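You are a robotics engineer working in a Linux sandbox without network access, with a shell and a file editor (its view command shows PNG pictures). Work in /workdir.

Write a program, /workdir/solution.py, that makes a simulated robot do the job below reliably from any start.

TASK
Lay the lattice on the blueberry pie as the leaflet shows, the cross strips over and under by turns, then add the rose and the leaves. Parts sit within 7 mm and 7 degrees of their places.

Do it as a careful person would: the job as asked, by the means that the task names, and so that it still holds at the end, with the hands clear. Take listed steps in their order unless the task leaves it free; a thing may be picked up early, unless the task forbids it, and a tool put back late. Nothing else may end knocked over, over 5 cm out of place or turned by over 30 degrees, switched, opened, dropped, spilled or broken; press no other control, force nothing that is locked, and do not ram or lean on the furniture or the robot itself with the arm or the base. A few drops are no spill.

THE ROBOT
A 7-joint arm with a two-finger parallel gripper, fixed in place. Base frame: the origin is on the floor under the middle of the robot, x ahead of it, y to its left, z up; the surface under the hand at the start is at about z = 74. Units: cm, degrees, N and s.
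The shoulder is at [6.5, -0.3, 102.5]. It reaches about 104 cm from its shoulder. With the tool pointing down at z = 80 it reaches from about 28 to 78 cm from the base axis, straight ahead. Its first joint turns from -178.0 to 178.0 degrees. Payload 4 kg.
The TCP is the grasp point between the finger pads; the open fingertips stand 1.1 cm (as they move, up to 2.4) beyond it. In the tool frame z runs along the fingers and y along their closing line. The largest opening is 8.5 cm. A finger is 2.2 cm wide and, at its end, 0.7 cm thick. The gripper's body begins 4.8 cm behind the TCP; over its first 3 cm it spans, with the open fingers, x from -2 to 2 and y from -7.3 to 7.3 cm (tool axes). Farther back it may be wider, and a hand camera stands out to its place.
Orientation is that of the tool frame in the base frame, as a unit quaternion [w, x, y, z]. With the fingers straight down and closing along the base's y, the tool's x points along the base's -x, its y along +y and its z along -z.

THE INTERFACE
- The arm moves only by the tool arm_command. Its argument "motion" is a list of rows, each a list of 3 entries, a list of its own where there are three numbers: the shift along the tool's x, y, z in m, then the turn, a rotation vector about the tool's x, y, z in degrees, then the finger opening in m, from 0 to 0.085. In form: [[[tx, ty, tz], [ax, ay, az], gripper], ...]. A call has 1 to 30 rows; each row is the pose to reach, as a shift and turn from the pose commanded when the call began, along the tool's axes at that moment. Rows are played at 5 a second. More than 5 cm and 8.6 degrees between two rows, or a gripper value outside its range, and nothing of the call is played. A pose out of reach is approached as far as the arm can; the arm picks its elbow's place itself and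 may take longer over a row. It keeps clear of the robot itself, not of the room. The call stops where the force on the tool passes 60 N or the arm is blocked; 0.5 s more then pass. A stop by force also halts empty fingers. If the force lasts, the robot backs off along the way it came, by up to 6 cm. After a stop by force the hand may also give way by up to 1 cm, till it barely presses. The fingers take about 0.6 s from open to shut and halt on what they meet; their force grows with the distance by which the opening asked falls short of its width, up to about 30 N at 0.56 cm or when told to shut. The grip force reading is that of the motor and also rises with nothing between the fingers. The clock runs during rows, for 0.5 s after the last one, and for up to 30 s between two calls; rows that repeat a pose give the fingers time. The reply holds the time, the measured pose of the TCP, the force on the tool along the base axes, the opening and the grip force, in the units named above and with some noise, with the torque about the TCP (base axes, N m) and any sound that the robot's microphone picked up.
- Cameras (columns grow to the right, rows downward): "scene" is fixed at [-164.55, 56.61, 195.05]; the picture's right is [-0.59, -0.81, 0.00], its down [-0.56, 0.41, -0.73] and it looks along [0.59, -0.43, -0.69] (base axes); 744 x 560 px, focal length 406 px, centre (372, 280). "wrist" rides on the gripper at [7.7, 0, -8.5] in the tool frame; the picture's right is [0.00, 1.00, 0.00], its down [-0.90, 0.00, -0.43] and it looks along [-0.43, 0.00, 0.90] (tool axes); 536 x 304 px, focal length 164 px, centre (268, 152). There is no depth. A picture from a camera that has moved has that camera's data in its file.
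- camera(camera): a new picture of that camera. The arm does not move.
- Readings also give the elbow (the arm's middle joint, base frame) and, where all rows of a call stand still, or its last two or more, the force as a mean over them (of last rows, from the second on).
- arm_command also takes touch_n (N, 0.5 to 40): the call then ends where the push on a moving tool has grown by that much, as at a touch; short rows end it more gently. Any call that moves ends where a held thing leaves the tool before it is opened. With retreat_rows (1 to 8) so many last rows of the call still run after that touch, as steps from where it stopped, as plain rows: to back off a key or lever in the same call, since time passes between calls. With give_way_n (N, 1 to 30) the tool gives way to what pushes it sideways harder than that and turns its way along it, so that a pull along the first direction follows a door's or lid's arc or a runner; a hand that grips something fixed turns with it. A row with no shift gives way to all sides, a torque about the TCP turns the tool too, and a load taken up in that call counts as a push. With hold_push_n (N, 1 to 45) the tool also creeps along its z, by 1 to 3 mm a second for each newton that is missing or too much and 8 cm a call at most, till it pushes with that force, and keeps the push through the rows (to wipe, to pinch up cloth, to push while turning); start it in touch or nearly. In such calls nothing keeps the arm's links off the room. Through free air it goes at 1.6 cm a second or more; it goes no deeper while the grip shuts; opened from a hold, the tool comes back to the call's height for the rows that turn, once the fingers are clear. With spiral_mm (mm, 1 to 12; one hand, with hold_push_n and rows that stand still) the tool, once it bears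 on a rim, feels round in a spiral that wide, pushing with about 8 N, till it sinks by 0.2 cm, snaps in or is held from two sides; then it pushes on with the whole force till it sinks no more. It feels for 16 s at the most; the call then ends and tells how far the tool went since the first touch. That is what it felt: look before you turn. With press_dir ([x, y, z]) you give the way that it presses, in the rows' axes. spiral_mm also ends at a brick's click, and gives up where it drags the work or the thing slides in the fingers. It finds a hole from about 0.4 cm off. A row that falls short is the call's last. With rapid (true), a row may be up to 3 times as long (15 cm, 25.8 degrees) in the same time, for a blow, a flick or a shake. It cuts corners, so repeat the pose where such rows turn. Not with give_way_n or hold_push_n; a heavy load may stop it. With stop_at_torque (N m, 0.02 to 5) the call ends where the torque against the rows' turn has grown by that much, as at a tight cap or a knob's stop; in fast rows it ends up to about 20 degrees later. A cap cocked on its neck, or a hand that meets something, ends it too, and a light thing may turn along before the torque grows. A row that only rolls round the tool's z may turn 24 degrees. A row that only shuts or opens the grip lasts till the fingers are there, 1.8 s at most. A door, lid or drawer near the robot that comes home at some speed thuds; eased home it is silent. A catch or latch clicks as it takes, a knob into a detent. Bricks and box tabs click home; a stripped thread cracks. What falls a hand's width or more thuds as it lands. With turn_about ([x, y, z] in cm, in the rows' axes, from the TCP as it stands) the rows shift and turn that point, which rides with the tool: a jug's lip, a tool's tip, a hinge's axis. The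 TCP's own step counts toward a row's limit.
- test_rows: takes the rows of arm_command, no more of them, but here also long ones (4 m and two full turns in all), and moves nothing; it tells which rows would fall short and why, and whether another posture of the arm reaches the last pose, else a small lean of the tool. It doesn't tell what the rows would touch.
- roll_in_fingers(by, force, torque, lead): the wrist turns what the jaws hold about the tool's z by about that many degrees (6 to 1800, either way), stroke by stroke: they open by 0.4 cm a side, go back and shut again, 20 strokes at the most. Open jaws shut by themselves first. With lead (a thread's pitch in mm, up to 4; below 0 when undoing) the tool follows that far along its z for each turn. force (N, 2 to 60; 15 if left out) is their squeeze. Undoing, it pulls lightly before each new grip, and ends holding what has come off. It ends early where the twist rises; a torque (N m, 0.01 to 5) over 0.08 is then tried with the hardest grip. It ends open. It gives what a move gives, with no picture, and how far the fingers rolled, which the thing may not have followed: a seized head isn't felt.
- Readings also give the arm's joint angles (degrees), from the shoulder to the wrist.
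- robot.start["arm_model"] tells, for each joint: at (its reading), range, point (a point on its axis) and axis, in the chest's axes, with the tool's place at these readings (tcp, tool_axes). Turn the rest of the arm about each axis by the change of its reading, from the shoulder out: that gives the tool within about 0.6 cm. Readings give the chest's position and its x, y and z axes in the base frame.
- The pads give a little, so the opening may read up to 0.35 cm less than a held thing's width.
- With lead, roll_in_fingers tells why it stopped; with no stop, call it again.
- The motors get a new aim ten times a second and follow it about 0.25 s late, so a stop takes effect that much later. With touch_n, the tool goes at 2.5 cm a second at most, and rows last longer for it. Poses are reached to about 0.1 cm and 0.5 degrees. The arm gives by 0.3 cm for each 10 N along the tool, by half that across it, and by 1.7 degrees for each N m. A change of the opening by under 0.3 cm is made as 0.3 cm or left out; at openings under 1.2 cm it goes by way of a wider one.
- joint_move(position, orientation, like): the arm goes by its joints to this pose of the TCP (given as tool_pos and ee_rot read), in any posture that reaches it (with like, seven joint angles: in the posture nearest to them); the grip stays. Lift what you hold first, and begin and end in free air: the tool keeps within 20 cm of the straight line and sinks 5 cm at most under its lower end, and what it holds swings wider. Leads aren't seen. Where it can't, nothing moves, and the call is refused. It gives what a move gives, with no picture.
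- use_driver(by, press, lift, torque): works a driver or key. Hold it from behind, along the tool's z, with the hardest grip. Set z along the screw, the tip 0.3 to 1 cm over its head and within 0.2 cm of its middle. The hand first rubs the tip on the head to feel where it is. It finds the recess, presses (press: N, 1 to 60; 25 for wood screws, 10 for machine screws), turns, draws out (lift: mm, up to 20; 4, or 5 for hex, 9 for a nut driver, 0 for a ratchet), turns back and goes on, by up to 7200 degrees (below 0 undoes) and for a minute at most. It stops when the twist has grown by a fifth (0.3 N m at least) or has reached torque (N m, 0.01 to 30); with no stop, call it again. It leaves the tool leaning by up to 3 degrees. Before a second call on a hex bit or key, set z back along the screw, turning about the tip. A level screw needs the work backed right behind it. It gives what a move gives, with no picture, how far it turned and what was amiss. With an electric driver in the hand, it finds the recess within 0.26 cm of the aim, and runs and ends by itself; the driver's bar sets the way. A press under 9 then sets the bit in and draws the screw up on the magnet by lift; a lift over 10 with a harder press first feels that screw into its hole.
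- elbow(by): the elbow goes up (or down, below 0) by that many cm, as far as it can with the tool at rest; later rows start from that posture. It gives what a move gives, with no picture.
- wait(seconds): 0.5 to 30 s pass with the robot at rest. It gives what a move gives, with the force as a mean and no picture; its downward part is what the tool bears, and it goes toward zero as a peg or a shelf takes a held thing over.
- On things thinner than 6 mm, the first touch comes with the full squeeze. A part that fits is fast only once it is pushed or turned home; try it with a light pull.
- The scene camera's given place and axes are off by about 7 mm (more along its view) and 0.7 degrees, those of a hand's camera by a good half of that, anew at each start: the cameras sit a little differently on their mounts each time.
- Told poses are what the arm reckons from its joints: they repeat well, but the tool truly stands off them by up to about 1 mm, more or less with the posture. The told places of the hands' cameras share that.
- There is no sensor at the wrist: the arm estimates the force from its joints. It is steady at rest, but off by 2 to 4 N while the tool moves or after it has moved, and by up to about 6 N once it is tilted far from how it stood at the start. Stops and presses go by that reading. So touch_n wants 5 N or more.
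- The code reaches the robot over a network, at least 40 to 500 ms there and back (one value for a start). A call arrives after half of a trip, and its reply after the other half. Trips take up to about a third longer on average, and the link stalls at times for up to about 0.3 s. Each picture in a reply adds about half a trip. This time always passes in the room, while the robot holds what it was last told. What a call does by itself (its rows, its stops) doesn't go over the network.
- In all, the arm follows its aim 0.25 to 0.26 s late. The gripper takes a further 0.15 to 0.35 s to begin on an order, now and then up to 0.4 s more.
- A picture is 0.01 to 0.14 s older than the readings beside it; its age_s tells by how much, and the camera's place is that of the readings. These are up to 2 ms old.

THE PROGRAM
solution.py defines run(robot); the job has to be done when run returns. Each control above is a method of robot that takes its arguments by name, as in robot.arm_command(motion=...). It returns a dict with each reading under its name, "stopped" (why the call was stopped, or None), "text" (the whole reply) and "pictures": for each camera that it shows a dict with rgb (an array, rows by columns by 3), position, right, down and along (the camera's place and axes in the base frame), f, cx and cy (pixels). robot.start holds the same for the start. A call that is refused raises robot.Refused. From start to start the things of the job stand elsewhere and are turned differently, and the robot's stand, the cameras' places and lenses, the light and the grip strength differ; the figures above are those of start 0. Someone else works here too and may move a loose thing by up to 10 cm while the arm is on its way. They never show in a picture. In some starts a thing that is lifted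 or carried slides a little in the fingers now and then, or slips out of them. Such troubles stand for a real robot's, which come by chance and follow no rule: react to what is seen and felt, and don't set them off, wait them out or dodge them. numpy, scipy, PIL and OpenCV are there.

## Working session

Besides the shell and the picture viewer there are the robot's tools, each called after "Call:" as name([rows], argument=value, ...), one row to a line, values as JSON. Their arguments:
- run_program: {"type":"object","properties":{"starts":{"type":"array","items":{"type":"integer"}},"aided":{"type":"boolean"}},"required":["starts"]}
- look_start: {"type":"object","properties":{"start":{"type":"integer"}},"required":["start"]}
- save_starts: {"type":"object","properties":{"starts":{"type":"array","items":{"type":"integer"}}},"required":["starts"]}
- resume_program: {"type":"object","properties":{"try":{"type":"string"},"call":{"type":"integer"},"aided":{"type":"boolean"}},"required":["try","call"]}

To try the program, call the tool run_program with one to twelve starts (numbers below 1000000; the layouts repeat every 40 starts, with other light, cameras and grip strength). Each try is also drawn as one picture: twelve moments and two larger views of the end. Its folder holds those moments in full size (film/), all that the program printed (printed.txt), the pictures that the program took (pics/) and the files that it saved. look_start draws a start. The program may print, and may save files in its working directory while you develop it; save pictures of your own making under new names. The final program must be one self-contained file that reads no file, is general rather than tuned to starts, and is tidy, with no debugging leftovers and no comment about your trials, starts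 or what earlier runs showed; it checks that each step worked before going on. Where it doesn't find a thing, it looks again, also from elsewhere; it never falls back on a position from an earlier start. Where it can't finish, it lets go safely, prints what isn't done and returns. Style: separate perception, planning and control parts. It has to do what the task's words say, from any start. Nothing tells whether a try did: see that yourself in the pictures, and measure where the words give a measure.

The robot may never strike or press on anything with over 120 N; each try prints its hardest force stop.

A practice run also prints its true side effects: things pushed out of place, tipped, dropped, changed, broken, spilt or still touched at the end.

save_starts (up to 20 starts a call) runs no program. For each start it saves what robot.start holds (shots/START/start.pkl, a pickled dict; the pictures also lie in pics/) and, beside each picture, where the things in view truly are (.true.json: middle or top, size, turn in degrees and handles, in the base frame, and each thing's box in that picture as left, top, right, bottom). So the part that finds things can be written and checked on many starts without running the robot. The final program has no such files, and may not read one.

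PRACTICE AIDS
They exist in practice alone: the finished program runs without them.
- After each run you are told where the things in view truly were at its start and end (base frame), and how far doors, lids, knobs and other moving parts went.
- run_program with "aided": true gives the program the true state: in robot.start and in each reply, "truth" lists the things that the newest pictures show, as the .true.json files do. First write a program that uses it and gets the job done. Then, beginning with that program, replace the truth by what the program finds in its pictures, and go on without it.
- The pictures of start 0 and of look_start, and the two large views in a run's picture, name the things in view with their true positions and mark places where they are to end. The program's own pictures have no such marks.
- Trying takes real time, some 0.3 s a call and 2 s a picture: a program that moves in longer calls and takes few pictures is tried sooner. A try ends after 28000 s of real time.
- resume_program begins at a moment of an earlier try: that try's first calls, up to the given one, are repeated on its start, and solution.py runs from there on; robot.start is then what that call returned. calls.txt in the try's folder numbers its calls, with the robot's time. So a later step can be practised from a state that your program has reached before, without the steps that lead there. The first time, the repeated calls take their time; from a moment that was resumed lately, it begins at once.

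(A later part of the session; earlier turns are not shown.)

```bash
cd /workdir && sed -n 1,520p job.py
```

```text
"""Lay a lattice, a rose and six leaves on the blueberry pie, as its leaflet shows.

Lengths are in cm and angles in degrees, in the robot's base frame unless noted. The pose of a
thing is [x, y, z, yaw, pitch, roll], taken at the middle of its top face, x along its length.
"""
import copy
import itertools
from dataclasses import dataclass, field, replace

import cv2
import numpy as np
from scipy.ndimage import gaussian_filter1d
from scipy.spatial.transform import Rotation

# ======================================================================================
# Geometry of the workplace, the things and the hand
# ======================================================================================

TABLE_Z = 74.0
PLATE_Z = TABLE_Z + 0.3       # the racks' base plates
RAIL_Z = TABLE_Z + 1.0        # their rails, on which strips and leaves wait
CRUST_Z = TABLE_Z + 4.8
HANDLE_Z = TABLE_Z + 4.04
CRUST_RADIUS = 12.76
FILLING_RADIUS = 10.9
LEAFLET_BACK = 17.5           # the leaflet begins about this far behind the pie's middle
LEAFLET_HALF_WIDTH = 32.0
SHOULDER = np.array([6.0, 0.0, 102.5])
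UP = np.array([0.0, 0.0, 1.0])


def wrap(angle, period=360.0):
    return (angle + period / 2) % period - period / 2


def direction(angle):
    return np.array([np.cos(np.radians(angle)), np.sin(np.radians(angle)), 0.0])


def direction_grid(angles):
    return np.stack([np.cos(np.radians(angles)), np.sin(np.radians(angles))], axis=-1)


def distance(a, b):
    """Level distance between two points or poses."""
    return np.hypot(a[0] - b[0], a[1] - b[1])


def azimuth(point):
    return np.degrees(np.arctan2(point[1] - SHOULDER[1], point[0] - SHOULDER[0]))


def axes_of(pose):
    return Rotation.from_euler("ZYX", pose[3:], degrees=True).as_matrix()


def pose_of(position, axes):
    return np.r_[position, Rotation.from_matrix(axes).as_euler("ZYX", degrees=True)]


def flat_pose(x, y, z, yaw):
    return np.array([x, y, z, yaw, 0.0, 0.0])


def to_world(pose, points):
    return np.asarray(points) @ axes_of(pose).T + pose[:3]


def to_local(pose, points):
    return (np.asarray(points) - pose[:3]) @ axes_of(pose)


def slid(pose, by):
    """The pose after a shift along the thing's own length."""
    return np.r_[to_world(pose, [by, 0, 0]), pose[3:]]


def fingertip_reach(opening):
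    """How far the fingertips stand beyond the TCP; they swing on an arc as the jaws shut."""
    return np.interp(opening, [0.0, 1.0, 2.2, 3.6, 5.0, 6.5, 8.5], [2.4, 2.42, 2.39, 2.29, 2.09, 1.76, 1.1])


def hand_boxes(opening):
    """Corners of the boxes that enclose the fingers, their links and the palm, in the tool's axes."""
    tip, half = fingertip_reach(opening), opening / 2
    boxes = [(1.1, half, half + 0.8, tip - 1.5, tip),
             (1.3, half, half + 1.6, tip - 4.6, tip - 1.3),
             (1.7, half, half + 2.4, tip - 6.0, tip - 3.8),
             (1.2, half, half + 3.9, tip - 6.5, tip - 4.0),
             (2.0, max(half - 0.5, 0.9), 7.5, -6.5, tip - 5.8),
             (2.0, 0.0, 3.0, -7.0, -5.1)]
    return np.array([[[a, side * b, c] for a in (-x, x) for b in (y0, y1) for c in (z0, z1)]
                     for x, y0, y1, z0, z1 in boxes for side in (1, -1)])


@dataclass(frozen=True, eq=False)
class Rim:
    """A run of edge points on a thing's top face, with their outward normals."""
    points: np.ndarray
    normals: np.ndarray
    colour: str               # the colour channel that falls across this edge
    wall: float               # height of the side face under it
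    wall_shows: bool = False  # whether that face has the top's colour in this channel


def make_rim(xy, normals, colour, wall, z=0.0, wall_shows=False):
    xy, normals = np.asarray(xy, float), np.broadcast_to(np.asarray(normals, float), np.shape(xy))
    return Rim(np.c_[xy, np.full(len(xy), z)], np.c_[normals, np.zeros(len(xy))], colour, wall, wall_shows)


def straight_rim(a, b, colour, wall, z=0.0, spacing=0.27):
    """Edge from a to b, going counter-clockwise round the thing."""
    a, b = np.array(a, float), np.array(b, float)
    length = np.linalg.norm(b - a)
    return make_rim(np.linspace(a, b, int(length / spacing) + 1), np.array([b[1] - a[1], a[0] - b[0]]) / length,
                    colour, wall, z)


@dataclass(frozen=True, eq=False)
class Kind:
    name: str
    length: float
    width: float
    height: float
    colour: str
    rims: tuple
    contour: np.ndarray

    @property
    def is_strip(self):
        return self.length > 10

    @property
    def is_round(self):
        return self.length == self.width


def strip_kind(name, length):
    x, y = length / 2, 1.07
    rims = (straight_rim((0.3 - x, -y), (x - 0.3, -y), "dough", 0.5),
            straight_rim((x - 0.3, y), (0.3 - x, y), "dough", 0.5),
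            straight_rim((x, -0.75), (x, 0.75), "dough", 0.5, spacing=0.16),
            straight_rim((-x, 0.75), (-x, -0.75), "dough", 0.5, spacing=0.16))
    return Kind(name, length, 2.2, 0.5, "dough", rims, np.array([[x, y, 0], [-x, y, 0], [-x, -y, 0], [x, -y, 0]]))


def leaf_kind():
    x = np.linspace(-1.95, 1.95, 28)
    y, normals = 1.17 * (1 - (x / 2.1) ** 2), direction_grid(90 - np.degrees(np.arctan(2.34 * x / 2.1 ** 2)))
    rims = tuple(make_rim(np.c_[x, y] * side, normals * side, "glaze", 0.5, wall_shows=True) for side in (1, -1))
    return Kind("leaf", 4.2, 2.4, 0.5, "glaze", rims, np.vstack([rim.points for rim in rims]))


def rose_kind():
    normals = direction_grid(np.arange(0, 360, 8))
    rim = make_rim(1.45 * normals, normals, "glaze", 1.0, z=-0.1, wall_shows=True)
    return Kind("rose", 3.0, 3.0, 1.4, "glaze", (rim,), rim.points)


def pie_kind():
    """The crimped edge of the crust, then the three edges of each handle; x runs through the handles."""
    angles = np.arange(0, 360, 1.43)
    crimp = np.radians(36 * angles)
    radius, slope = CRUST_RADIUS - 0.15 * np.cos(crimp), np.degrees(np.arctan(0.36 * np.sin(crimp)))
    rims = [make_rim(radius[:, None] * direction_grid(angles), direction_grid(angles - slope), "dough", 0.1, -0.27)]
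    for s in (1, -1):
        for a, b, spacing in (((13.5, -3.52), (14.8, -3.07), 0.1), ((14.8, 3.07), (13.5, 3.52), 0.1),
                              ((15.72, -1.8), (15.72, 1.8), 0.25)):
            rims.append(straight_rim(s * np.array(a), s * np.array(b), "teal", 0.2, HANDLE_Z - CRUST_Z, spacing))
    return Kind("pie", 31.6, 26.2, 4.8, "dough", tuple(rims), rims[0].points[::8])


LONG, SHORT = strip_kind("long strip", 23.5), strip_kind("short strip", 17.5)
LEAF, ROSE, PIE = leaf_kind(), rose_kind(), pie_kind()


@dataclass(eq=False)
class Thing:
    kind: Kind
    pose: np.ndarray

    def blocks(self, margin):
        """Convex sets of points that together enclose the thing's pastry, grown by the margin."""
        if self.kind is PIE:
            ring = [radius * direction(angle) for angle in range(0, 361, 10)
                    for radius in (FILLING_RADIUS - margin, CRUST_RADIUS + margin)]
            return [to_world(self.pose, ring[k:k + 4]) for k in range(0, 72, 2)]
        outline = self.kind.contour * [1 + 2 * margin / self.kind.length, 1 + 2 * margin / self.kind.width, 0]
        return [to_world(self.pose, np.vstack([outline, outline - self.kind.height * UP]))]

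    def top_under(self, points, margin):
        """Height of the thing's top below each point, and 0 beside it."""
        x, y, z = to_local(self.pose, np.c_[points[:, :2], np.full(len(points), self.pose[2])]).T
        over = (np.abs(x) < self.kind.length / 2 + margin) & (np.abs(y) < self.kind.width / 2 + margin)
        if self.kind is PIE:
            radius = np.hypot(x, y) - margin
            dish = (radius < self.kind.width / 2) | over & (np.abs(y) < 4)
            return np.select([radius < CRUST_RADIUS + 0.15, dish], [CRUST_Z, HANDLE_Z])
        return over * (self.pose[2] - z)


def ground_under(points, things, floor, margin):
    """Height of the highest thing, or else of the floor, below each point."""
    return np.max([np.full(len(points), floor)] + [thing.top_under(points, margin) for thing in things], axis=0)


# ======================================================================================
# Perception
# ======================================================================================

@dataclass
class Camera:
    """What is learnt about the wrist camera: the error of its mount and its colour cast."""
    mount: np.ndarray = field(default_factory=lambda: np.zeros(6))  # shift and turn, in its own axes
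    gains: np.ndarray = field(default_factory=lambda: np.ones(3))


class View:
    """One wrist picture, with the pose of the hand that took it."""

    def __init__(self, picture, camera, tool_position, tool_axes, opening):
        self.camera, self.tool_position, self.tool_axes, self.opening = camera, tool_position, tool_axes, opening
        self.rgb = np.asarray(picture["rgb"], np.float32)
        self.told_position = np.array(picture["position"], float)
        self.told_axes = np.array([picture["right"], picture["down"], picture["along"]], float).T
        self.focal, self.centre = picture["f"], np.array([picture["cx"], picture["cy"]]) - 0.5
        self.refresh()

    def refresh(self):
        """Work out the colour channels and the hand's mask with what is now known of the camera."""
        r, g, b = np.moveaxis(self.rgb * self.camera.gains.astype(np.float32), -1, 0)
        red = self.rgb[..., 0].copy()
        glare = np.clip((red - max(cv2.medianBlur(red, 5).max(), 225) + 14) / 8, 0, 1)
        self.channels = {"glaze": r - 1.25 * b, "teal": (g + b) / 2 - r, "light": (r + g + b) / 3, "glare": glare}
        b = b - glare * np.maximum(b - 0.8 * r, 0)  # overexposed dough is white; give it back its tint
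        self.channels.update(dough=r - 0.8 * b, warmth=200 * (r - b) / (r + b + 30),
                             yellow=(g - b) / np.maximum(r - b, 5))
        self.clear = np.pad(np.ones(np.subtract(r.shape, 4), np.float32), 2)
        for wider in (0.1, 0.5):
            self._blank((hand_boxes(self.opening + wider) + [0, 0, 0.1]) @ self.tool_axes.T + self.tool_position)

    def _blank(self, blocks):
        for block in blocks:
            pixels = np.round(np.clip(self.project(block), -9999, 9999)).astype(np.int32)
            cv2.fillConvexPoly(self.clear, cv2.convexHull(pixels), 0)

    def without(self, things):
        """This view with known things blanked out, so that they cannot be taken for the one sought."""
        view = copy.copy(self)
        view.clear = self.clear.copy()
        view._blank([block for thing in things for block in thing.blocks(0.2)])
        return view

    def frame(self, mount=None):
        mount = self.camera.mount if mount is None else mount
        return (self.told_position + self.told_axes @ mount[:3],
                self.told_axes @ Rotation.from_rotvec(mount[3:], degrees=True).as_matrix())

    def project(self, points, mount=None):
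        position, axes = self.frame(mount)
        local = (points - position) @ axes
        return self.centre + self.focal * local[..., :2] / np.maximum(local[..., 2:], 0.5)

    def sample(self, image, pixels):
        flat = np.clip(pixels, -9, 9999).astype(np.float32).reshape(len(pixels), -1, 2)
        return cv2.remap(image, flat, None, cv2.INTER_LINEAR).reshape(pixels.shape[:-1])


class Plan:
    """A square patch of a level plane, onto which pictures are laid flat."""

    def __init__(self, centre, z, half_size, cell):
        self.cell = cell
        steps = np.arange(-int(half_size / cell), int(half_size / cell) + 1) * cell
        x, y = np.meshgrid(centre[0] + steps, centre[1] + steps)
        self.points = np.stack([x, y, np.full_like(x, z)], axis=-1)

    def lay(self, view, image):
        """The image on this plane, and where it is seen."""
        pixels = view.project(self.points)
        return view.sample(image, pixels), view.sample(view.clear, pixels) > 0.99


@dataclass
class Edges:
    """Where a view shows the edge points of a thing."""
    view: View
    points: np.ndarray   # in the thing's axes
    pixels: np.ndarray
    normals: np.ndarray  # in the picture
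    scale: np.ndarray    # pixels per cm across the edge
    in_sight: int        # how many points could be looked for

    def misfit(self, pose, mount=None):
        """Distance in cm of each edge from where that pose would put it."""
        offsets = self.view.project(to_world(pose, self.points), mount) - self.pixels
        return np.sum(offsets * self.normals, axis=1) / self.scale

    @property
    def noise(self):
        return np.hypot(0.06, 0.4 / self.scale)

    def agreeing(self, pose):
        return np.sum(np.abs(self.misfit(pose)) < 2.2 * self.noise)


LEAST_STEP = 14.0  # the weakest fall of colour that counts as an edge


def trace_edges(view, kind, pose, reach):
    """Search across each rim, up to reach either way, for the fall of its colour."""
    eye, axes = to_local(pose, view.frame()[0]), axes_of(pose)
    steps = np.arange(-int(reach * 32) - 8, int(reach * 32) + 9) * 0.5
    found, in_sight = [], 0
    for rim in kind.rims:
        points, sight = rim.points.copy(), eye - rim.points
        wall = np.sum(sight * rim.normals, axis=1) / np.abs(sight[:, 2]) * rim.wall
        if rim.wall_shows:
            points[wall > 0, 2] -= rim.wall
        world, outward = to_world(pose, points), rim.normals @ axes.T
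        pixels = view.project(world)
        tangents = view.project(world + 0.05 * np.cross(axes[:, 2], outward)) - pixels
        tangents /= np.linalg.norm(tangents, axis=1, keepdims=True) + 1e-9
        normals = tangents[:, ::-1] * [1, -1]
        scale = np.sum((view.project(world + 0.05 * outward) - pixels) * normals, axis=1) / 0.05
        normals, scale = normals * np.sign(scale)[:, None], np.maximum(np.abs(scale), 1e-3)
        line = pixels[:, None] + steps[:, None] * normals[:, None]
        profile = sum(view.sample(view.channels[rim.colour], line + k * tangents[:, None]) for k in (-1, 0, 1)) / 3
        fall = -gaussian_filter1d(profile, 2.0, axis=1, order=1, mode="nearest") * 6
        clear = gaussian_filter1d(view.sample(view.clear, line), 1.2, axis=1, mode="nearest") > 0.98
        usable = clear[:, len(steps) // 2] & (scale > 1.5) & (rim.wall_shows | (wall * scale < 1.0))
        span = np.maximum(reach * scale, 1.5)[:, None]
        peak = (fall > np.roll(fall, 1, axis=1)) & (fall >= np.roll(fall, -1, axis=1))
        merit = fall * (peak & clear & (np.abs(steps) <= span)) * (1 - 0.4 * (steps / span) ** 2)
        best, rows = np.clip(np.argmax(merit, axis=1), 1, len(steps) - 2), np.arange(len(points))
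        before, top, after = (fall[rows, best + k] for k in (-1, 0, 1))
        offset = steps[best] + 0.25 * (before - after) / np.minimum(before - 2 * top + after, -1e-6)
        keep = usable & (merit[rows, best] > 0) & (top > LEAST_STEP)
        found.append([column[keep] for column in (points, pixels + offset[:, None] * normals, normals, scale)])
        in_sight += usable.sum()
    return Edges(view, *(np.concatenate(column) for column in zip(*found)), in_sight)


def solve(residuals, start, spread, prior, softness, rounds):
    """Robust least squares; each unknown is held to its prior within its spread (0: fixed)."""
    values = np.array(start, float)
    free = np.flatnonzero(spread)
    stiffness = 1 / np.asarray(spread, float)[free] ** 2
    for _ in range(rounds):
        now = residuals(values)
        slopes = np.stack([(residuals(values + 1e-3 * np.eye(len(values))[i]) - now) / 1e-3 for i in free], axis=1)
        weighted = slopes.T / (1 + (now / softness) ** 2) ** 2
        normal = weighted @ slopes + np.diag(stiffness)
        values[free] -= np.linalg.solve(normal, weighted @ now + stiffness * (values - prior)[free])
    return values


@dataclass(eq=False)
class Fit(Thing):
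    agreeing: int  # edge points that bear the pose out
    in_sight: int  # edge points that could be looked for

    @property
    def support(self):
        return self.agreeing / max(self.in_sight, 12)

    @property
    def merit(self):
        return self.agreeing * self.support

    def bears_out(self, pose, shift, turn):
        """Whether this is a sound fit, and no farther than that from the pose."""
        return self.support > 0.45 and distance(self.pose, pose) < shift and abs(wrap(self.pose[3] - pose[3])) < turn


def level_spread(kind):
    """How far a thing that lies level at a known height may be from the guess, in its own axes."""
    return np.array([3.0, 3.0, 0, 0 if kind.is_round else 15.0, 0, 0])


def loose_spread(kind):
    """The same for a part that may lie at any height and slope."""
    return level_spread(kind) + ([0, 0, 2.0, 0, 0, 0] if kind.is_round else [0, 0, 2.0, 0, 8.0, 12.0])


def fit_pose(views, kind, guess, spread):
    """Bring the outline of a thing onto its edges in the views, beginning at a guess."""
    along, across = direction(guess[3]), direction(guess[3] + 90)

    def changed(by):
        return guess + np.r_[by[0] * along + by[1] * across + by[2] * UP, by[3:]]

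    change = np.zeros(6)
    for reach in (0.9, 0.5, 0.3):
        edges = [trace_edges(view, kind, changed(change), reach) for view in views]
        change = solve(lambda by: np.concatenate([e.misfit(changed(by)) / e.noise for e in edges]),
                       change, spread, np.zeros(6), softness=1.5 + 7 * reach, rounds=5)
    pose = changed(change)
    return Fit(kind, pose, sum(e.agreeing(pose) for e in edges), sum(e.in_sight for e in edges))


def agreement(view, thing):
    """The share of a thing's outline that the view shows where its pose puts it."""
    edges = trace_edges(view, thing.kind, thing.pose, 0.3)
    return edges.agreeing(thing.pose) / max(edges.in_sight, 1)


def is_gone(view, thing):
    """Whether the view has a thing's spot well in sight and shows that it has left."""
    fit = fit_pose([view], thing.kind, thing.pose, level_spread(thing.kind))
    well_seen = fit.in_sight > 0.6 * sum(len(rim.points) for rim in thing.kind.rims)
    return well_seen and (fit.support < 0.4 or distance(fit.pose, thing.pose) > 1.0)


def guesses_in_depth(view, thing):
    """Poses at other heights and slopes that would look much the same in that view."""
    eye = view.frame()[0]
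    sight = (thing.pose[:3] - eye) / (thing.pose[2] - eye[2])
    return [np.r_[thing.pose[:3] + rise * sight, thing.pose[3], pitch, 0]
            for rise in (0, -0.9, 0.9, -1.8, 1.8) for pitch in ((0, -11, 11) if thing.kind.is_strip else (0,))]


def end_overrun(view, kind, pose, end):
    """How far a strip's end (+1 or -1) lies beyond where the pose puts it; NaN where it isn't seen.

    Even on other dough the end shows, as the first sharp change of brightness on the way outward. Just where
    the pose puts the end, a faint change is enough."""
    steps = np.arange(-4.5, 3.5, 0.04)
    lanes = np.broadcast_arrays(end * (kind.length / 2 + steps[:, None]), np.linspace(-0.8, 0.8, 11), 0.0)
    pixels = view.project(to_world(pose, np.stack(lanes, axis=-1)))
    light = np.log(np.sort(view.sample(view.channels["light"], pixels))[:, 2:-2] + 10).mean(axis=1)  # without specks
    slope = np.abs(gaussian_filter1d(light, 2.0, order=1, mode="nearest")) / 0.04
    seen = np.logical_and.accumulate(view.sample(view.clear, pixels).min(axis=1) > 0.99)
    peaks = slope * (slope >= np.maximum(np.roll(slope, -1), np.roll(slope, -2))) * np.r_[seen[3:], 0, 0, 0]
    sharp = np.min(steps[peaks > 0.34], initial=np.inf)
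    if sharp > 0.5 and peaks[np.abs(steps) < 0.2].max() > 0.14:
        return 0.0
    return sharp if steps[5] < sharp < np.inf else np.nan


def midrib_turn(view, pose):
    """The turn that brings a leaf's pose onto its dark midrib; 0 where that is too faint."""
    turns, along, across = np.arange(-12, 12.1, 0.5), np.linspace(-1.55, 1.55, 32), np.arange(-0.45, 0.46, 0.03)
    lines = (along[:, None] * direction_grid(turns)[:, None, None]
             + across[:, None, None] * direction_grid(turns + 90)[:, None, None])
    pixels = view.project(to_world(pose, np.pad(lines, [(0, 0)] * 3 + [(0, 1)])))
    light = view.sample(view.channels["light"], pixels).mean(axis=-1)
    darkness = (light[:, :-12] + light[:, 12:] - 2 * light[:, 6:-6]).max(axis=1)
    return turns[np.argmax(gaussian_filter1d(darkness, 2))] if darkness.max() > 12 else 0.0


def best_fit(views, kind, guesses, spread):
    return max((fit_pose(views, kind, guess, spread) for guess in guesses), key=lambda fit: fit.merit)


def other_length(views, fit):
    """The fit of a strip of the other length, where that explains the views better than this one; else None."""
    kind, handicap = (SHORT, 0.05) if fit.kind is LONG else (LONG, -0.1)
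    rival = best_fit(views, kind, [slid(fit.pose, by) for by in (-3, 3)], level_spread(kind))
    return rival if rival.merit > 1.05 * fit.merit and rival.support > fit.support + handicap else None


def identify(views, thing):
    """The fit of a spotted part that waits on a rack or, like the rose, on the counter; its kind may differ."""
    if thing.kind.is_strip:
        fit = fit_pose(views, thing.kind, thing.pose, level_spread(thing.kind))
        return other_length(views, fit) or fit
    x, y, z, yaw = thing.pose[:4]
    leaf = best_fit(views, LEAF, [flat_pose(x, y, z, yaw + turn) for turn in (0, 45, 90, 135)], level_spread(LEAF))
    rose = fit_pose(views, ROSE, flat_pose(x, y, TABLE_Z + ROSE.height, 0), level_spread(ROSE))
    return max(leaf, rose, key=lambda fit: fit.support + 0.1 * (fit.kind is thing.kind))


def measure(views, kind, guesses, spread, others):
    """The best fit of a part among other things, sharpened by its ends or its midrib in the first view."""
    masked = [view.without([thing for thing in others if thing.kind.colour == kind.colour]) for view in views]
    fit = best_fit(masked, kind, guesses, spread)
    if kind is LEAF:
        fit.pose[3] += midrib_turn(views[0], fit.pose)
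    elif kind.is_strip:
        if spread[0] and fit.support < 0.95:  # the sides alone also fit a strip that lies far along itself
            other = best_fit(masked, kind, [slid(fit.pose, by) for by in (-10, -7, -4, 4, 7, 10)], spread)
            fit = other if other.support > fit.support + 0.04 and other.agreeing > 0.95 * fit.agreeing else fit
        side = np.sign(to_local(fit.pose, views[0].frame()[0])[0])
        near, far = (end_overrun(views[0], kind, fit.pose, end) for end in (side, -side))
        shift = (near - far) / 2 if abs(near + far) < 0.5 else -far if np.isnan(near) else near
        fit.pose = slid(fit.pose, side * np.nan_to_num(shift))
        if abs(shift) > 0.3:
            fit = fit_pose(masked, kind, fit.pose, spread * [0, 1, 1, 1, 1, 1])
        if spread[0] and other_length(masked, fit):
            fit.agreeing = 0
    return fit


def find_in_hand(view, kind, expected, others):
    """Pose of a part that may have slid or sagged between the pads, or None where it is gone."""
    # A strip's slide shows only at its ends. The small spreads take up what is left of the camera's error.
    sliding = np.array([0, 0.03, 0, 0.15, 0, 0] if kind.is_strip else [1.5, 0.03, 0, 0, 0, 0])
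    slides = (0,) if kind.is_strip else (0, -0.8, 0.8, -1.5, 1.5)
    level = measure([view], kind, [slid(expected, by) for by in slides], sliding, others)
    pitches = (0, -8, 8, -16, 16) if kind.is_strip and level.support < 0.6 else (0,)
    start = level.pose if level.support > 0.3 else expected
    sagged = measure([view], kind, [start + [0, 0, 0, 0, pitch, 0] for pitch in pitches],
                     sliding + [0, 0, 0.5, 0, 4.0 * kind.is_strip, 0], others)
    if sagged.support < 0.55 or abs(sagged.pose[2] - expected[2]) > 1.2:
        return None
    if level.support < 0.6:
        return sagged.pose
    return level.pose if distance(level.pose, expected) > 0.3 or abs(level.pose[3] - expected[3]) > 2.5 else expected


def calibrate(camera, views, things):
    """Find the error of the camera's mount, and the things' poses, that make the views agree."""
    values = np.concatenate([camera.mount] + [thing.pose for thing in things])
    spread = np.concatenate([[0.5, 0.5, 0.8, 0.5, 0.5, 0.5]] + [level_spread(thing.kind) for thing in things])
    prior = np.r_[np.zeros(6), values[6:]]
    slots = [slice(6 + 6 * i, 12 + 6 * i) for i in range(len(things))]
    for reach in (1.0, 0.7, 0.45, 0.3):
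        edges = [(slot, trace_edges(view, thing.kind, values[slot], reach))
                 for slot, thing in zip(slots, things) for view in views]
```

```bash
cd /workdir && sed -n 520,950p job.py
```

```text
                 for slot, thing in zip(slots, things) for view in views]
        values = solve(lambda v: np.concatenate([e.misfit(v[slot], v[:6]) / e.noise for slot, e in edges]),
                       values, spread, prior, softness=1.5 + 7 * reach, rounds=3)
        camera.mount = values[:6]
        for view in views:
            view.refresh()
    for slot, thing in zip(slots, things):
        thing.pose = values[slot]


def balance_colours(camera, view):
    """Set the gains so that the grey counter, most of the picture's lighter half, comes out neutral."""
    pixels = view.rgb[view.clear > 0]
    light = pixels.mean(axis=1)
    usable = (light > np.percentile(light, 45)) & (pixels.max(axis=1) < 250)
    if usable.sum() > 500:
        tints, light = pixels[usable] / light[usable, None], light[usable]
        grey = np.ptp(tints / np.median(tints, axis=0), axis=1) < 0.2
        camera.gains = np.clip(135 / np.median(light[grey]), 0.75, 1.5) / np.median(tints[grey], axis=0)
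    view.refresh()


def masked_mean(image, seen, kernel):
    """Mean of the seen cells under the kernel at each place, and the share of it that is seen."""
    kernel = kernel.astype(np.float32) / kernel.sum()
    share = cv2.filter2D(seen.astype(np.float32), -1, kernel, borderType=cv2.BORDER_CONSTANT)
    total = cv2.filter2D(np.float32(image * seen), -1, kernel, borderType=cv2.BORDER_CONSTANT)
    return total / np.maximum(share, 1e-3), share


def spot_pie(view):
    """Rough pose of the pie: a ring of dough round a dark filling, its yaw from the teal handles."""
    plan = Plan(view.tool_position, CRUST_Z, 60, 0.4)
    dough, seen = plan.lay(view, np.clip(view.channels["dough"], 0, 70))
    radius = np.hypot(*np.mgrid[-40:41, -40:41]) * plan.cell
    crust, crust_seen = masked_mean(dough, seen, (radius > FILLING_RADIUS) & (radius < CRUST_RADIUS))
    around, _ = masked_mean(dough, seen, (radius > CRUST_RADIUS + 0.3) & (radius < CRUST_RADIUS + 2))
    filling, _ = masked_mean(dough, seen, radius < FILLING_RADIUS - 0.5)
    score = (crust - 0.65 * around - 0.35 * filling) * np.minimum(crust_seen / 0.5, 1)
    best = np.unravel_index(np.argmax(score), score.shape)
    if score[best] < 20:
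        return None
    centre = plan.points[best]
    angles = np.arange(360)
    ring = np.linspace(13.7, 15.2, 6)[:, None, None] * direction_grid(angles) + centre[:2]
    pixels = view.project(np.dstack([ring, np.full(ring.shape[:2], HANDLE_Z)]))
    teal = np.clip(view.sample(view.channels["teal"], pixels) - 8, 0, 25) * view.sample(view.clear, pixels)
    teal = gaussian_filter1d(teal.mean(axis=0).reshape(2, 180).sum(axis=0), 8, mode="wrap")
    return flat_pose(*centre, float(np.argmax(teal)))


def likeness(view, colour):
    """For each pixel, from 0 to 1, how much it looks like pale dough or like glazed pastry."""
    warmth, yellow = (cv2.GaussianBlur(view.channels[name], (0, 0), 0.7) for name in ("warmth", "yellow"))
    glazed = np.clip((warmth - 33) / 12, 0, 1)
    pale = np.clip((view.channels["dough"] - 30) / 14, 0, 1) * np.clip((warmth - 1) / 6, 0, 1) * (1 - glazed)
    return (glazed if colour == "glaze" else pale) * np.clip((yellow - 0.3) / 0.15, 0, 1)


def is_plausible(view, thing):
    """Whether a thing has the colour of its kind and lies at a height and slope at which a part can rest."""
    kind = thing.kind
    face = np.linspace([-0.3 * kind.length, 0.2 * kind.width, 0], [0.3 * kind.length, -0.2 * kind.width, 0], 20)
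    pixels = view.project(to_world(thing.pose, face))
    like, seen = view.sample(likeness(view, kind.colour), pixels), view.sample(view.clear, pixels)
    rests = TABLE_Z + 0.15 < thing.pose[2] < CRUST_Z + 4.5 and np.abs(thing.pose[4:]).max() < 45
    return rests and np.sum(like * seen) > 0.4 * np.sum(seen)


def stencils(kind, yaw, cell):
    """Masks of a thing's face and of the margins beside it and beyond its ends."""
    size = int((kind.length / 2 + 2.0) / cell)
    grid = np.stack(np.mgrid[-size:size + 1, -size:size + 1][::-1], axis=-1) * cell
    along, across = grid @ direction_grid(yaw), grid @ direction_grid(yaw + 90)
    if kind.is_strip:
        beyond, beside = np.abs(along) - kind.length / 2, np.abs(across) - kind.width / 2
        end = (beyond > 0.3) & (beyond < 1.8) & (beside < -0.3)
        sides = (beyond < 0) & (beside > 0.4) & (beside < 1.2)
        return (beyond < 0) & (beside < -0.1), [sides, end & (along > 0), end & (along < 0)], [0.5, 0.25, 0.25]
    radius = np.hypot(along / kind.length, across / kind.width) * 2
    return radius < 0.92, [(radius > 1.05) & (radius < 1.6)], [1.2]


def spot_parts(view, kinds, z, centre, radius, least_seen):
    """Things of these kinds, all of one colour, whose tops lie near height z; the likeliest first."""
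    plan = Plan(centre, z, radius + kinds[0].length / 2 + 2, 0.3 if kinds[0].is_strip else 0.2)
    image, seen = plan.lay(view, likeness(view, kinds[0].colour))
    shapes = [(kind, yaw) for kind in kinds
              for yaw in np.arange(0, 180, 3 if kind.is_strip else 180 if kind.is_round else 15)]
    best, which = np.zeros(image.shape, np.float32), np.zeros(image.shape, int)
    for number, (kind, yaw) in enumerate(shapes):
        face, margins, weights = stencils(kind, yaw, plan.cell)
        score, share = masked_mean(image, seen, face)
        score = score - sum(w * masked_mean(image, seen, m)[0] for m, w in zip(margins, weights))
        score *= np.minimum(share / least_seen, 1) * (0.9 + 0.1 * share)
        which[score > best] = number
        best = np.maximum(best, score)
    best[np.linalg.norm(plan.points[..., :2] - centre[:2], axis=-1) > radius] = 0
    found = []
    while best.max() > 0.5 and len(found) < 20:
        index = np.unravel_index(np.argmax(best), best.shape)
        kind, yaw = shapes[which[index]]
        found.append(Thing(kind, flat_pose(*plan.points[index], yaw)))
        local = np.abs(to_local(found[-1].pose, plan.points))
        best[(local[..., 0] < kind.length * 0.7) & (local[..., 1] < kind.width)] = 0
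    return found


# ======================================================================================
# Planning
# ======================================================================================

@dataclass(frozen=True, eq=False)
class Place:
    """Where a part belongs, in the pie's axes; layer counts the strips that lie under it."""
    name: str
    kind: Kind
    x: float
    y: float
    yaw: float
    layer: int

    def pose(self, pie):
        middle = to_world(pie, [self.x, self.y, 0.5 * self.layer + self.kind.height])
        return flat_pose(*middle, pie[3] + self.yaw)

    def is_met(self, pose, pie, slack=1.0):
        """Whether a part at that pose sits well within the 7 mm and 7 degrees that are allowed."""
        target = self.pose(pie)
        turn = 0 if self.kind.is_round else abs(wrap(pose[3] - target[3], 180))
        return (distance(pose, target) < 0.42 * slack and abs(pose[2] - target[2]) < 0.5 * slack
                and turn < (2.2 if self.kind.is_strip else 4.3) * slack)


def leaflet_places():
    """The leaflet's steps 2 to 6: the cross strips lie over three strips and under the two between them."""
    pitch = 4.4
    places = [Place("bottom strip", SHORT if i else LONG, i * pitch, 0, 90, 0) for i in (0, -2, 2)]
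    places += [Place("cross strip", SHORT if abs(i) == 2 else LONG, 0, i * pitch, 0, 1) for i in (0, -1, 1, -2, 2)]
    places += [Place("top strip", LONG, i * pitch, 0, 90, 2) for i in (-1, 1)]
    places += [Place("rose", ROSE, 0, 0, 0, 2)]
    places += [Place("leaf", LEAF, i * pitch, j * pitch, np.degrees(np.arctan2(j, i)), 3)
               for j in (0, -1.5, 1.5) for i in (-1, 1)]
    return places


@dataclass(frozen=True, eq=False)
class Hand:
    """A pose of the tool: the camera looks toward heading, tilt swings the fingers that way and roll aside."""
    position: np.ndarray
    heading: float
    tilt: float = 0.0
    roll: float = 0.0

    @staticmethod
    def with_axes(position, axes):
        heading, pitch, roll = pose_of(position, axes * [-1, 1, -1])[3:]
        return Hand(position, heading, -pitch, roll)

    @property
    def axes(self):
        return axes_of([*self.position, self.heading, -self.tilt, self.roll]) * [-1, 1, -1]

    @property
    def twist(self):
        """Turn of the wrist from the middle of its range, where the camera looks back at the robot."""
        return wrap(self.heading - azimuth(self.position) - 180)

    @property
    def stretch(self):
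        """Distance from the shoulder to the wrist."""
        return np.linalg.norm(self.position - 31.0 * self.axes[:, 2] - SHOULDER)

    def at_arms_length(self):
        return 25.0 < self.stretch < 72.8

    def in_reach(self):
        return self.at_arms_length() and abs(self.twist) < 130

    def shifted(self, by):
        return replace(self, position=self.position + by)

    def at_height(self, z):
        return self.shifted((z - self.position[2]) * UP)

    def lack_of_room(self, openings, obstacles, floor, margin=0.35):
        """How far the hand has to rise for its fingers to work clear of the obstacles and the floor."""
        points = np.concatenate([hand_boxes(opening) for opening in openings])
        points = np.concatenate([points, (points[:, :4] + points[:, 4:]) / 2], axis=1).reshape(-1, 3)
        points = points @ self.axes.T + self.position
        return max(0.0, np.max(ground_under(points, obstacles, floor, margin) + TIP_CLEARANCE - points[:, 2]))

    def pose_in_hand(self, pose):
        return pose_of((pose[:3] - self.position) @ self.axes, self.axes.T @ axes_of(pose))

    def pose_in_world(self, pose):
        return pose_of(self.axes @ pose[:3] + self.position, self.axes @ axes_of(pose))


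def facing(pose, heading):
    """The same thing, described so that its x points within a quarter turn of that heading."""
    if abs(wrap(pose[3] - heading)) <= 90:
        return pose
    return pose_of(pose[:3], axes_of(pose) * [-1, -1, 1])


TIP_CLEARANCE = 0.07  # between the fingertips and whatever lies under them
CARRY = 2.5           # height of a carried part over its place
RELEASE = 0.9         # by how much the fingers open beyond a part's width to let it go
APPROACH = 1.6        # and to come down round it
TRAVEL_Z = 86.0       # the empty hand clears the finished pie at this height


def hover(kind, hand):
    """The pose over a grasp from which the camera sees the whole part."""
    return hand.shifted((8.5 if kind.is_strip else 5.5) * UP)


@dataclass(frozen=True, eq=False)
class Grasp:
    hand: Hand
    opening: float  # on the way down
    pinch: float    # holds the part with about a newton; a narrower one would dent or break it
    depth: float    # of the fingertips under the part's top


def pinching_hand(kind, pose, skew, lean, offset, depth):
    """The hand whose pads meet the part's sides that far from its middle, the fingertips that deep."""
    slant, touch = np.radians(abs(lean)), depth - 0.35 * min(kind.height, depth)
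    corner = (min(touch / max(np.tan(slant), 1e-6), 2.2 * np.cos(slant)) - touch * np.tan(slant)) / 2
    hand, side = Hand.with_axes(np.zeros(3), axes_of(pose) @ Hand(np.zeros(3), skew, lean).axes), 1 if lean > 0 else -1
    low_corner = to_world(pose, [-side * corner - offset, 0, -depth])
    return hand.shifted(low_corner - hand.axes @ [1.1 * side, 0, fingertip_reach(kind.width)])


def floor_under(part):
    return PLATE_Z if part.pose[2] - part.kind.height > TABLE_Z + 0.2 else TABLE_Z


def grasps(part, obstacles, offsets=(0.0,)):
    """Ways to pinch a part across its width at these distances from its middle, the best first.

    Parts hold best at their middle and with the fingertips past their underside. Far and very near ones
    need a leaning hand."""
    kind, options = part.kind, []
    depth = max(0.8, kind.height - 0.25)
    yaws = azimuth(part.pose) + np.arange(0, 360, 15) if kind.is_round else (part.pose[3], part.pose[3] + 180)
    leans = sorted(range(-60, 16, 3), key=abs)
    skews = (0, -8, 8, -15, 15) if kind is LEAF else (0,)
    for yaw, skew, offset in itertools.product(yaws, skews, offsets):
        pose = flat_pose(*part.pose[:3], yaw) if kind.is_round else facing(part.pose, yaw)
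        hands = (pinching_hand(kind, pose, skew, lean, offset, depth) for lean in leans)
        hand = next((hand for hand in hands if hand.at_arms_length() and hover(kind, hand).at_arms_length()), None)
        if hand is None or not hand.in_reach():
            continue
        pinch = kind.width - (0.1 if kind.is_round else 0.09) + kind.width * (1 - np.cos(np.radians(skew)))
        for play in (APPROACH, 0.8, 0.45):
            rise = hand.lack_of_room((pinch, kind.width + play), obstacles, floor_under(part), margin=play / 4)
            if depth - rise > 0.25:
                cost = (abs(hand.tilt) + 2.5 * abs(skew) + 0.05 * abs(hand.twist) + 80 * abs(offset) / kind.length
                        + 30 * rise + 3 / play)
                options.append((cost, Grasp(hand.shifted(rise * UP), kind.width + play, pinch, depth - rise)))
    return [grasp for _, grasp in sorted(options, key=lambda option: option[0])]


def held_pose(kind, pose, hand):
    """Pose of a part in the tool's axes once that hand has taken it and its pads have squared it up."""
    pose = flat_pose(*pose[:3], hand.heading) if kind.is_round else facing(pose, hand.heading)
    return hand.pose_in_hand(np.r_[pose[:5], hand.roll])


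def laying_hand(kind, held, target, obstacles):
    """The hand that sets a part, held at that pose in the tool's axes, over its target; or None."""
    length = axes_of(held)[:, 0]
    tilt = -np.degrees(np.arctan2(-length[2], -length[0]))
    askew = Hand(np.zeros(3), 0, tilt).pose_in_world(held)[3]
    yaws = azimuth(target) + np.arange(0, 360, 15) if kind.is_round else (target[3], target[3] + 180)
    hands = [Hand(np.zeros(3), yaw - askew, tilt) for yaw in yaws]
    hands = [hand.shifted(target[:3] + 0.06 * UP - hand.axes @ held[:3]) for hand in hands]
    hands = [hand for hand in hands if hand.in_reach() and hover(kind, hand).in_reach()]
    if not hands:
        return None
    hand = min(hands, key=lambda hand: abs(hand.twist))
    return hand.shifted(hand.lack_of_room((kind.width, kind.width + RELEASE), obstacles, TABLE_Z) * UP)


def plan_grasp(part, target, obstacles):
    """The best grasp from which the part can also be laid on its target, or None.

    Where there is no room to follow a part's roll, the hand follows half of it."""
    kind = part.kind
    offsets = (0.0,) if kind.is_round else (0.0, -0.7, 0.7) + (-1.3, 1.3) * kind.is_strip
    for share in (1.0, 0.5) if part.pose[5] else (1.0,):
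        for grasp in grasps(Thing(kind, part.pose * [1, 1, 1, 1, 1, share]), obstacles, offsets):
            if laying_hand(kind, held_pose(kind, part.pose, grasp.hand), target, obstacles) is not None:
                return grasp
    return None


def settled(strip, shift, obstacles):
    """A strip after a level shift, resting on whatever is under it there; None if it would lean on an edge."""
    pose = flat_pose(*strip.pose[:3] + shift, strip.pose[3])
    floor = min(RAIL_Z, strip.pose[2] - strip.kind.height)
    spine = np.linspace(-0.5, 0.5, 25)[:, None] * [strip.kind.length, 0, 0]
    left, middle, right = (ground_under(to_world(pose, spine + [0, y, 0]), obstacles, floor, -0.3).max()
                           for y in (1.4, 0.0, -1.4))
    pose[2] = middle + strip.kind.height
    return Thing(strip.kind, pose) if max(left, right) < middle + 0.15 else None


def plan_shove(strip, target, obstacles):
    """For a strip that is hemmed in at its middle: a hold nearer an end, and the least sideways shift
    after which it can be grasped; or None."""
    holds = grasps(strip, obstacles, np.linspace(-0.5, 0.5, 21) * (strip.kind.length - 0.6))
    for way, side in itertools.product(np.arange(0.6, 4.5, 0.2), (1, -1)):
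        shift = way * side * direction(strip.pose[3] + 90)
        moved = settled(strip, shift, obstacles)
        if moved and moved.pose[2] < strip.pose[2] + 0.3 and plan_grasp(moved, target, obstacles):
            for hold in holds:
                if hold.hand.shifted(shift).lack_of_room((hold.opening,), obstacles, floor_under(strip), 0.1) < 0.05:
                    return hold, shift
    return None


def within_reach(hand):
    """That pose, moved level toward or away from the robot till the arm has room for it."""
    inward = -direction(azimuth(hand.position))
    for _ in range(40):
        if hand.stretch >= 70:
            hand = hand.shifted(inward)
        elif distance(hand.position, SHOULDER) < 28:
            hand = hand.shifted(-inward)
    return hand


def viewpoint(point, heading, height, tilt=0.0):
    """A hand at that height from which the point is in view."""
    return within_reach(Hand(np.array([point[0], point[1], height]), heading, tilt))


def looking_hand(part, obstacles):
    """A pose for a close look at a part, over the grasp that it would get if nothing were in the way."""
    options = grasps(Thing(part.kind, flat_pose(*part.pose[:4])), [])
    if not options:
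        return viewpoint(part.pose, azimuth(part.pose) + 180, TRAVEL_Z + 4, -30)
    hand = hover(part.kind, options[0].hand)
    return hand.shifted(hand.shifted(-2 * UP).lack_of_room((options[0].opening,), obstacles, TABLE_Z) * UP)


def side_steps(kind, hand):
    """Poses beside a looking one, to judge heights by; a strip needs two, as only its far edge shows clearly."""
    beside = [hand.shifted(6 * side * hand.axes[:, 1]).at_height(max(hand.position[2], TRAVEL_Z)) for side in (1, -1)]
    beside.sort(key=lambda other: abs(other.stretch - 50))
    return [other if other.in_reach() else within_reach(other) for other in beside[:2 if kind.is_strip else 1]]


def overview(pie):
    """The pose from which the pie and both racks are in view."""
    return viewpoint(to_world(pie, [0, 2, 0]), pie[3] + 90, 106)


def pie_viewpoints(pie):
    return [viewpoint(pie, pie[3] + turn, z, tilt) for turn, z, tilt in ((0, 90, -12), (90, 88, 0), (180, 90, -12))]


def rack_viewpoints(pie):
    """Poses far apart, which show how the camera is turned about the tool's axis."""
    return [viewpoint(to_world(pie, [x, 2, 0]), pie[3] + 90, 89) for x in (22, -22)]


def lookouts(pie, hint):
    """Poses from which to search for a part: the overview, then closer ones, the nearest to the hint first."""
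    spots = [hint[:3]] + sorted((to_world(pie, [x, 2, 0]) for x in (0, -17, 17, -34, 34)),
                                key=lambda spot: distance(spot, hint))
    return [overview(pie)] + [viewpoint(spot, azimuth(spot) + 180 + turn, 92, -12)
                              for k, spot in enumerate(spots) for turn in ((0, 70, -70) if k < 2 else (0,))]


# ======================================================================================
# Control
# ======================================================================================

class Trouble(Exception):
    """The job cannot go on."""


class Arm:
    """Moves the hand through absolute poses and takes pictures."""

    def __init__(self, robot):
        self.robot, self.camera, self.opening = robot, Camera(), 8.5
        self._aim, self._turn = np.zeros(3), Rotation.identity()
        self._read(robot.start, trust=1.0)

    def _read(self, reply, trust):
        """Take in a reply; tells whether the hand is where it was sent.

        Rows count from the commanded pose. That is drawn toward the readings by the share given as trust, and
        all the way where the hand fell short."""
        w, x, y, z = reply["ee_rot"]
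        position, rotation = np.array(reply["tool_pos"], float), Rotation.from_quat([x, y, z, w])
        self.hand = Hand.with_axes(position, rotation.as_matrix())
        self.width, self.joints, self.stopped = reply["gripper_width"], reply["joint angles"], reply.get("stopped")
        shift, turn = position - self._aim, (rotation * self._turn.inv()).as_rotvec(degrees=True)
        there = not self.stopped and np.linalg.norm(shift) < 0.5 and np.linalg.norm(turn) < 1.5
        share = trust if there else 1.0
        self._aim, self._turn = self._aim + share * shift, Rotation.from_rotvec(share * turn, degrees=True) * self._turn
        return there

    def unwind(self, hand):
        """Go to a pose in free air with the elbow up and the wrist in the middle of its range."""
        x, y, z, w = Rotation.from_matrix(hand.axes).as_quat()
        self._read(self.robot.joint_move(position=hand.position.tolist(), orientation=[w, x, y, z],
                                         like=[azimuth(hand.position), 25, 0, 90, 0, 65, hand.twist]), trust=1.0)

    def keep_posture(self):
        """Where the elbow or the forearm has swung far round, set it back in the free air near the robot."""
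        if max(abs(self.joints[2]), abs(self.joints[4])) > 80:
            bearing = azimuth(self.hand.position)
            free = Hand(SHOULDER + 32 * direction(bearing) + 5 * UP, bearing + 180)
            self.move(self.hand.at_height(98), replace(self.hand, position=free.position))
            self.unwind(free)

    def move(self, *goals, opening=None, step=4.0, **options):
        """Pass through the goals in straight lines; tells whether the last one was reached."""
        self.opening = self.opening if opening is None else opening
        path, here = [], self.hand
        for goal in goals:
            turn = goal.twist - here.twist + wrap(azimuth(goal.position) - azimuth(here.position))
            shift, turns = goal.position - here.position, np.array([turn, goal.tilt - here.tilt, goal.roll - here.roll])
            count = int(max(np.linalg.norm(shift) / step, np.abs(turns).sum() / 7.0) + 0.97)
```

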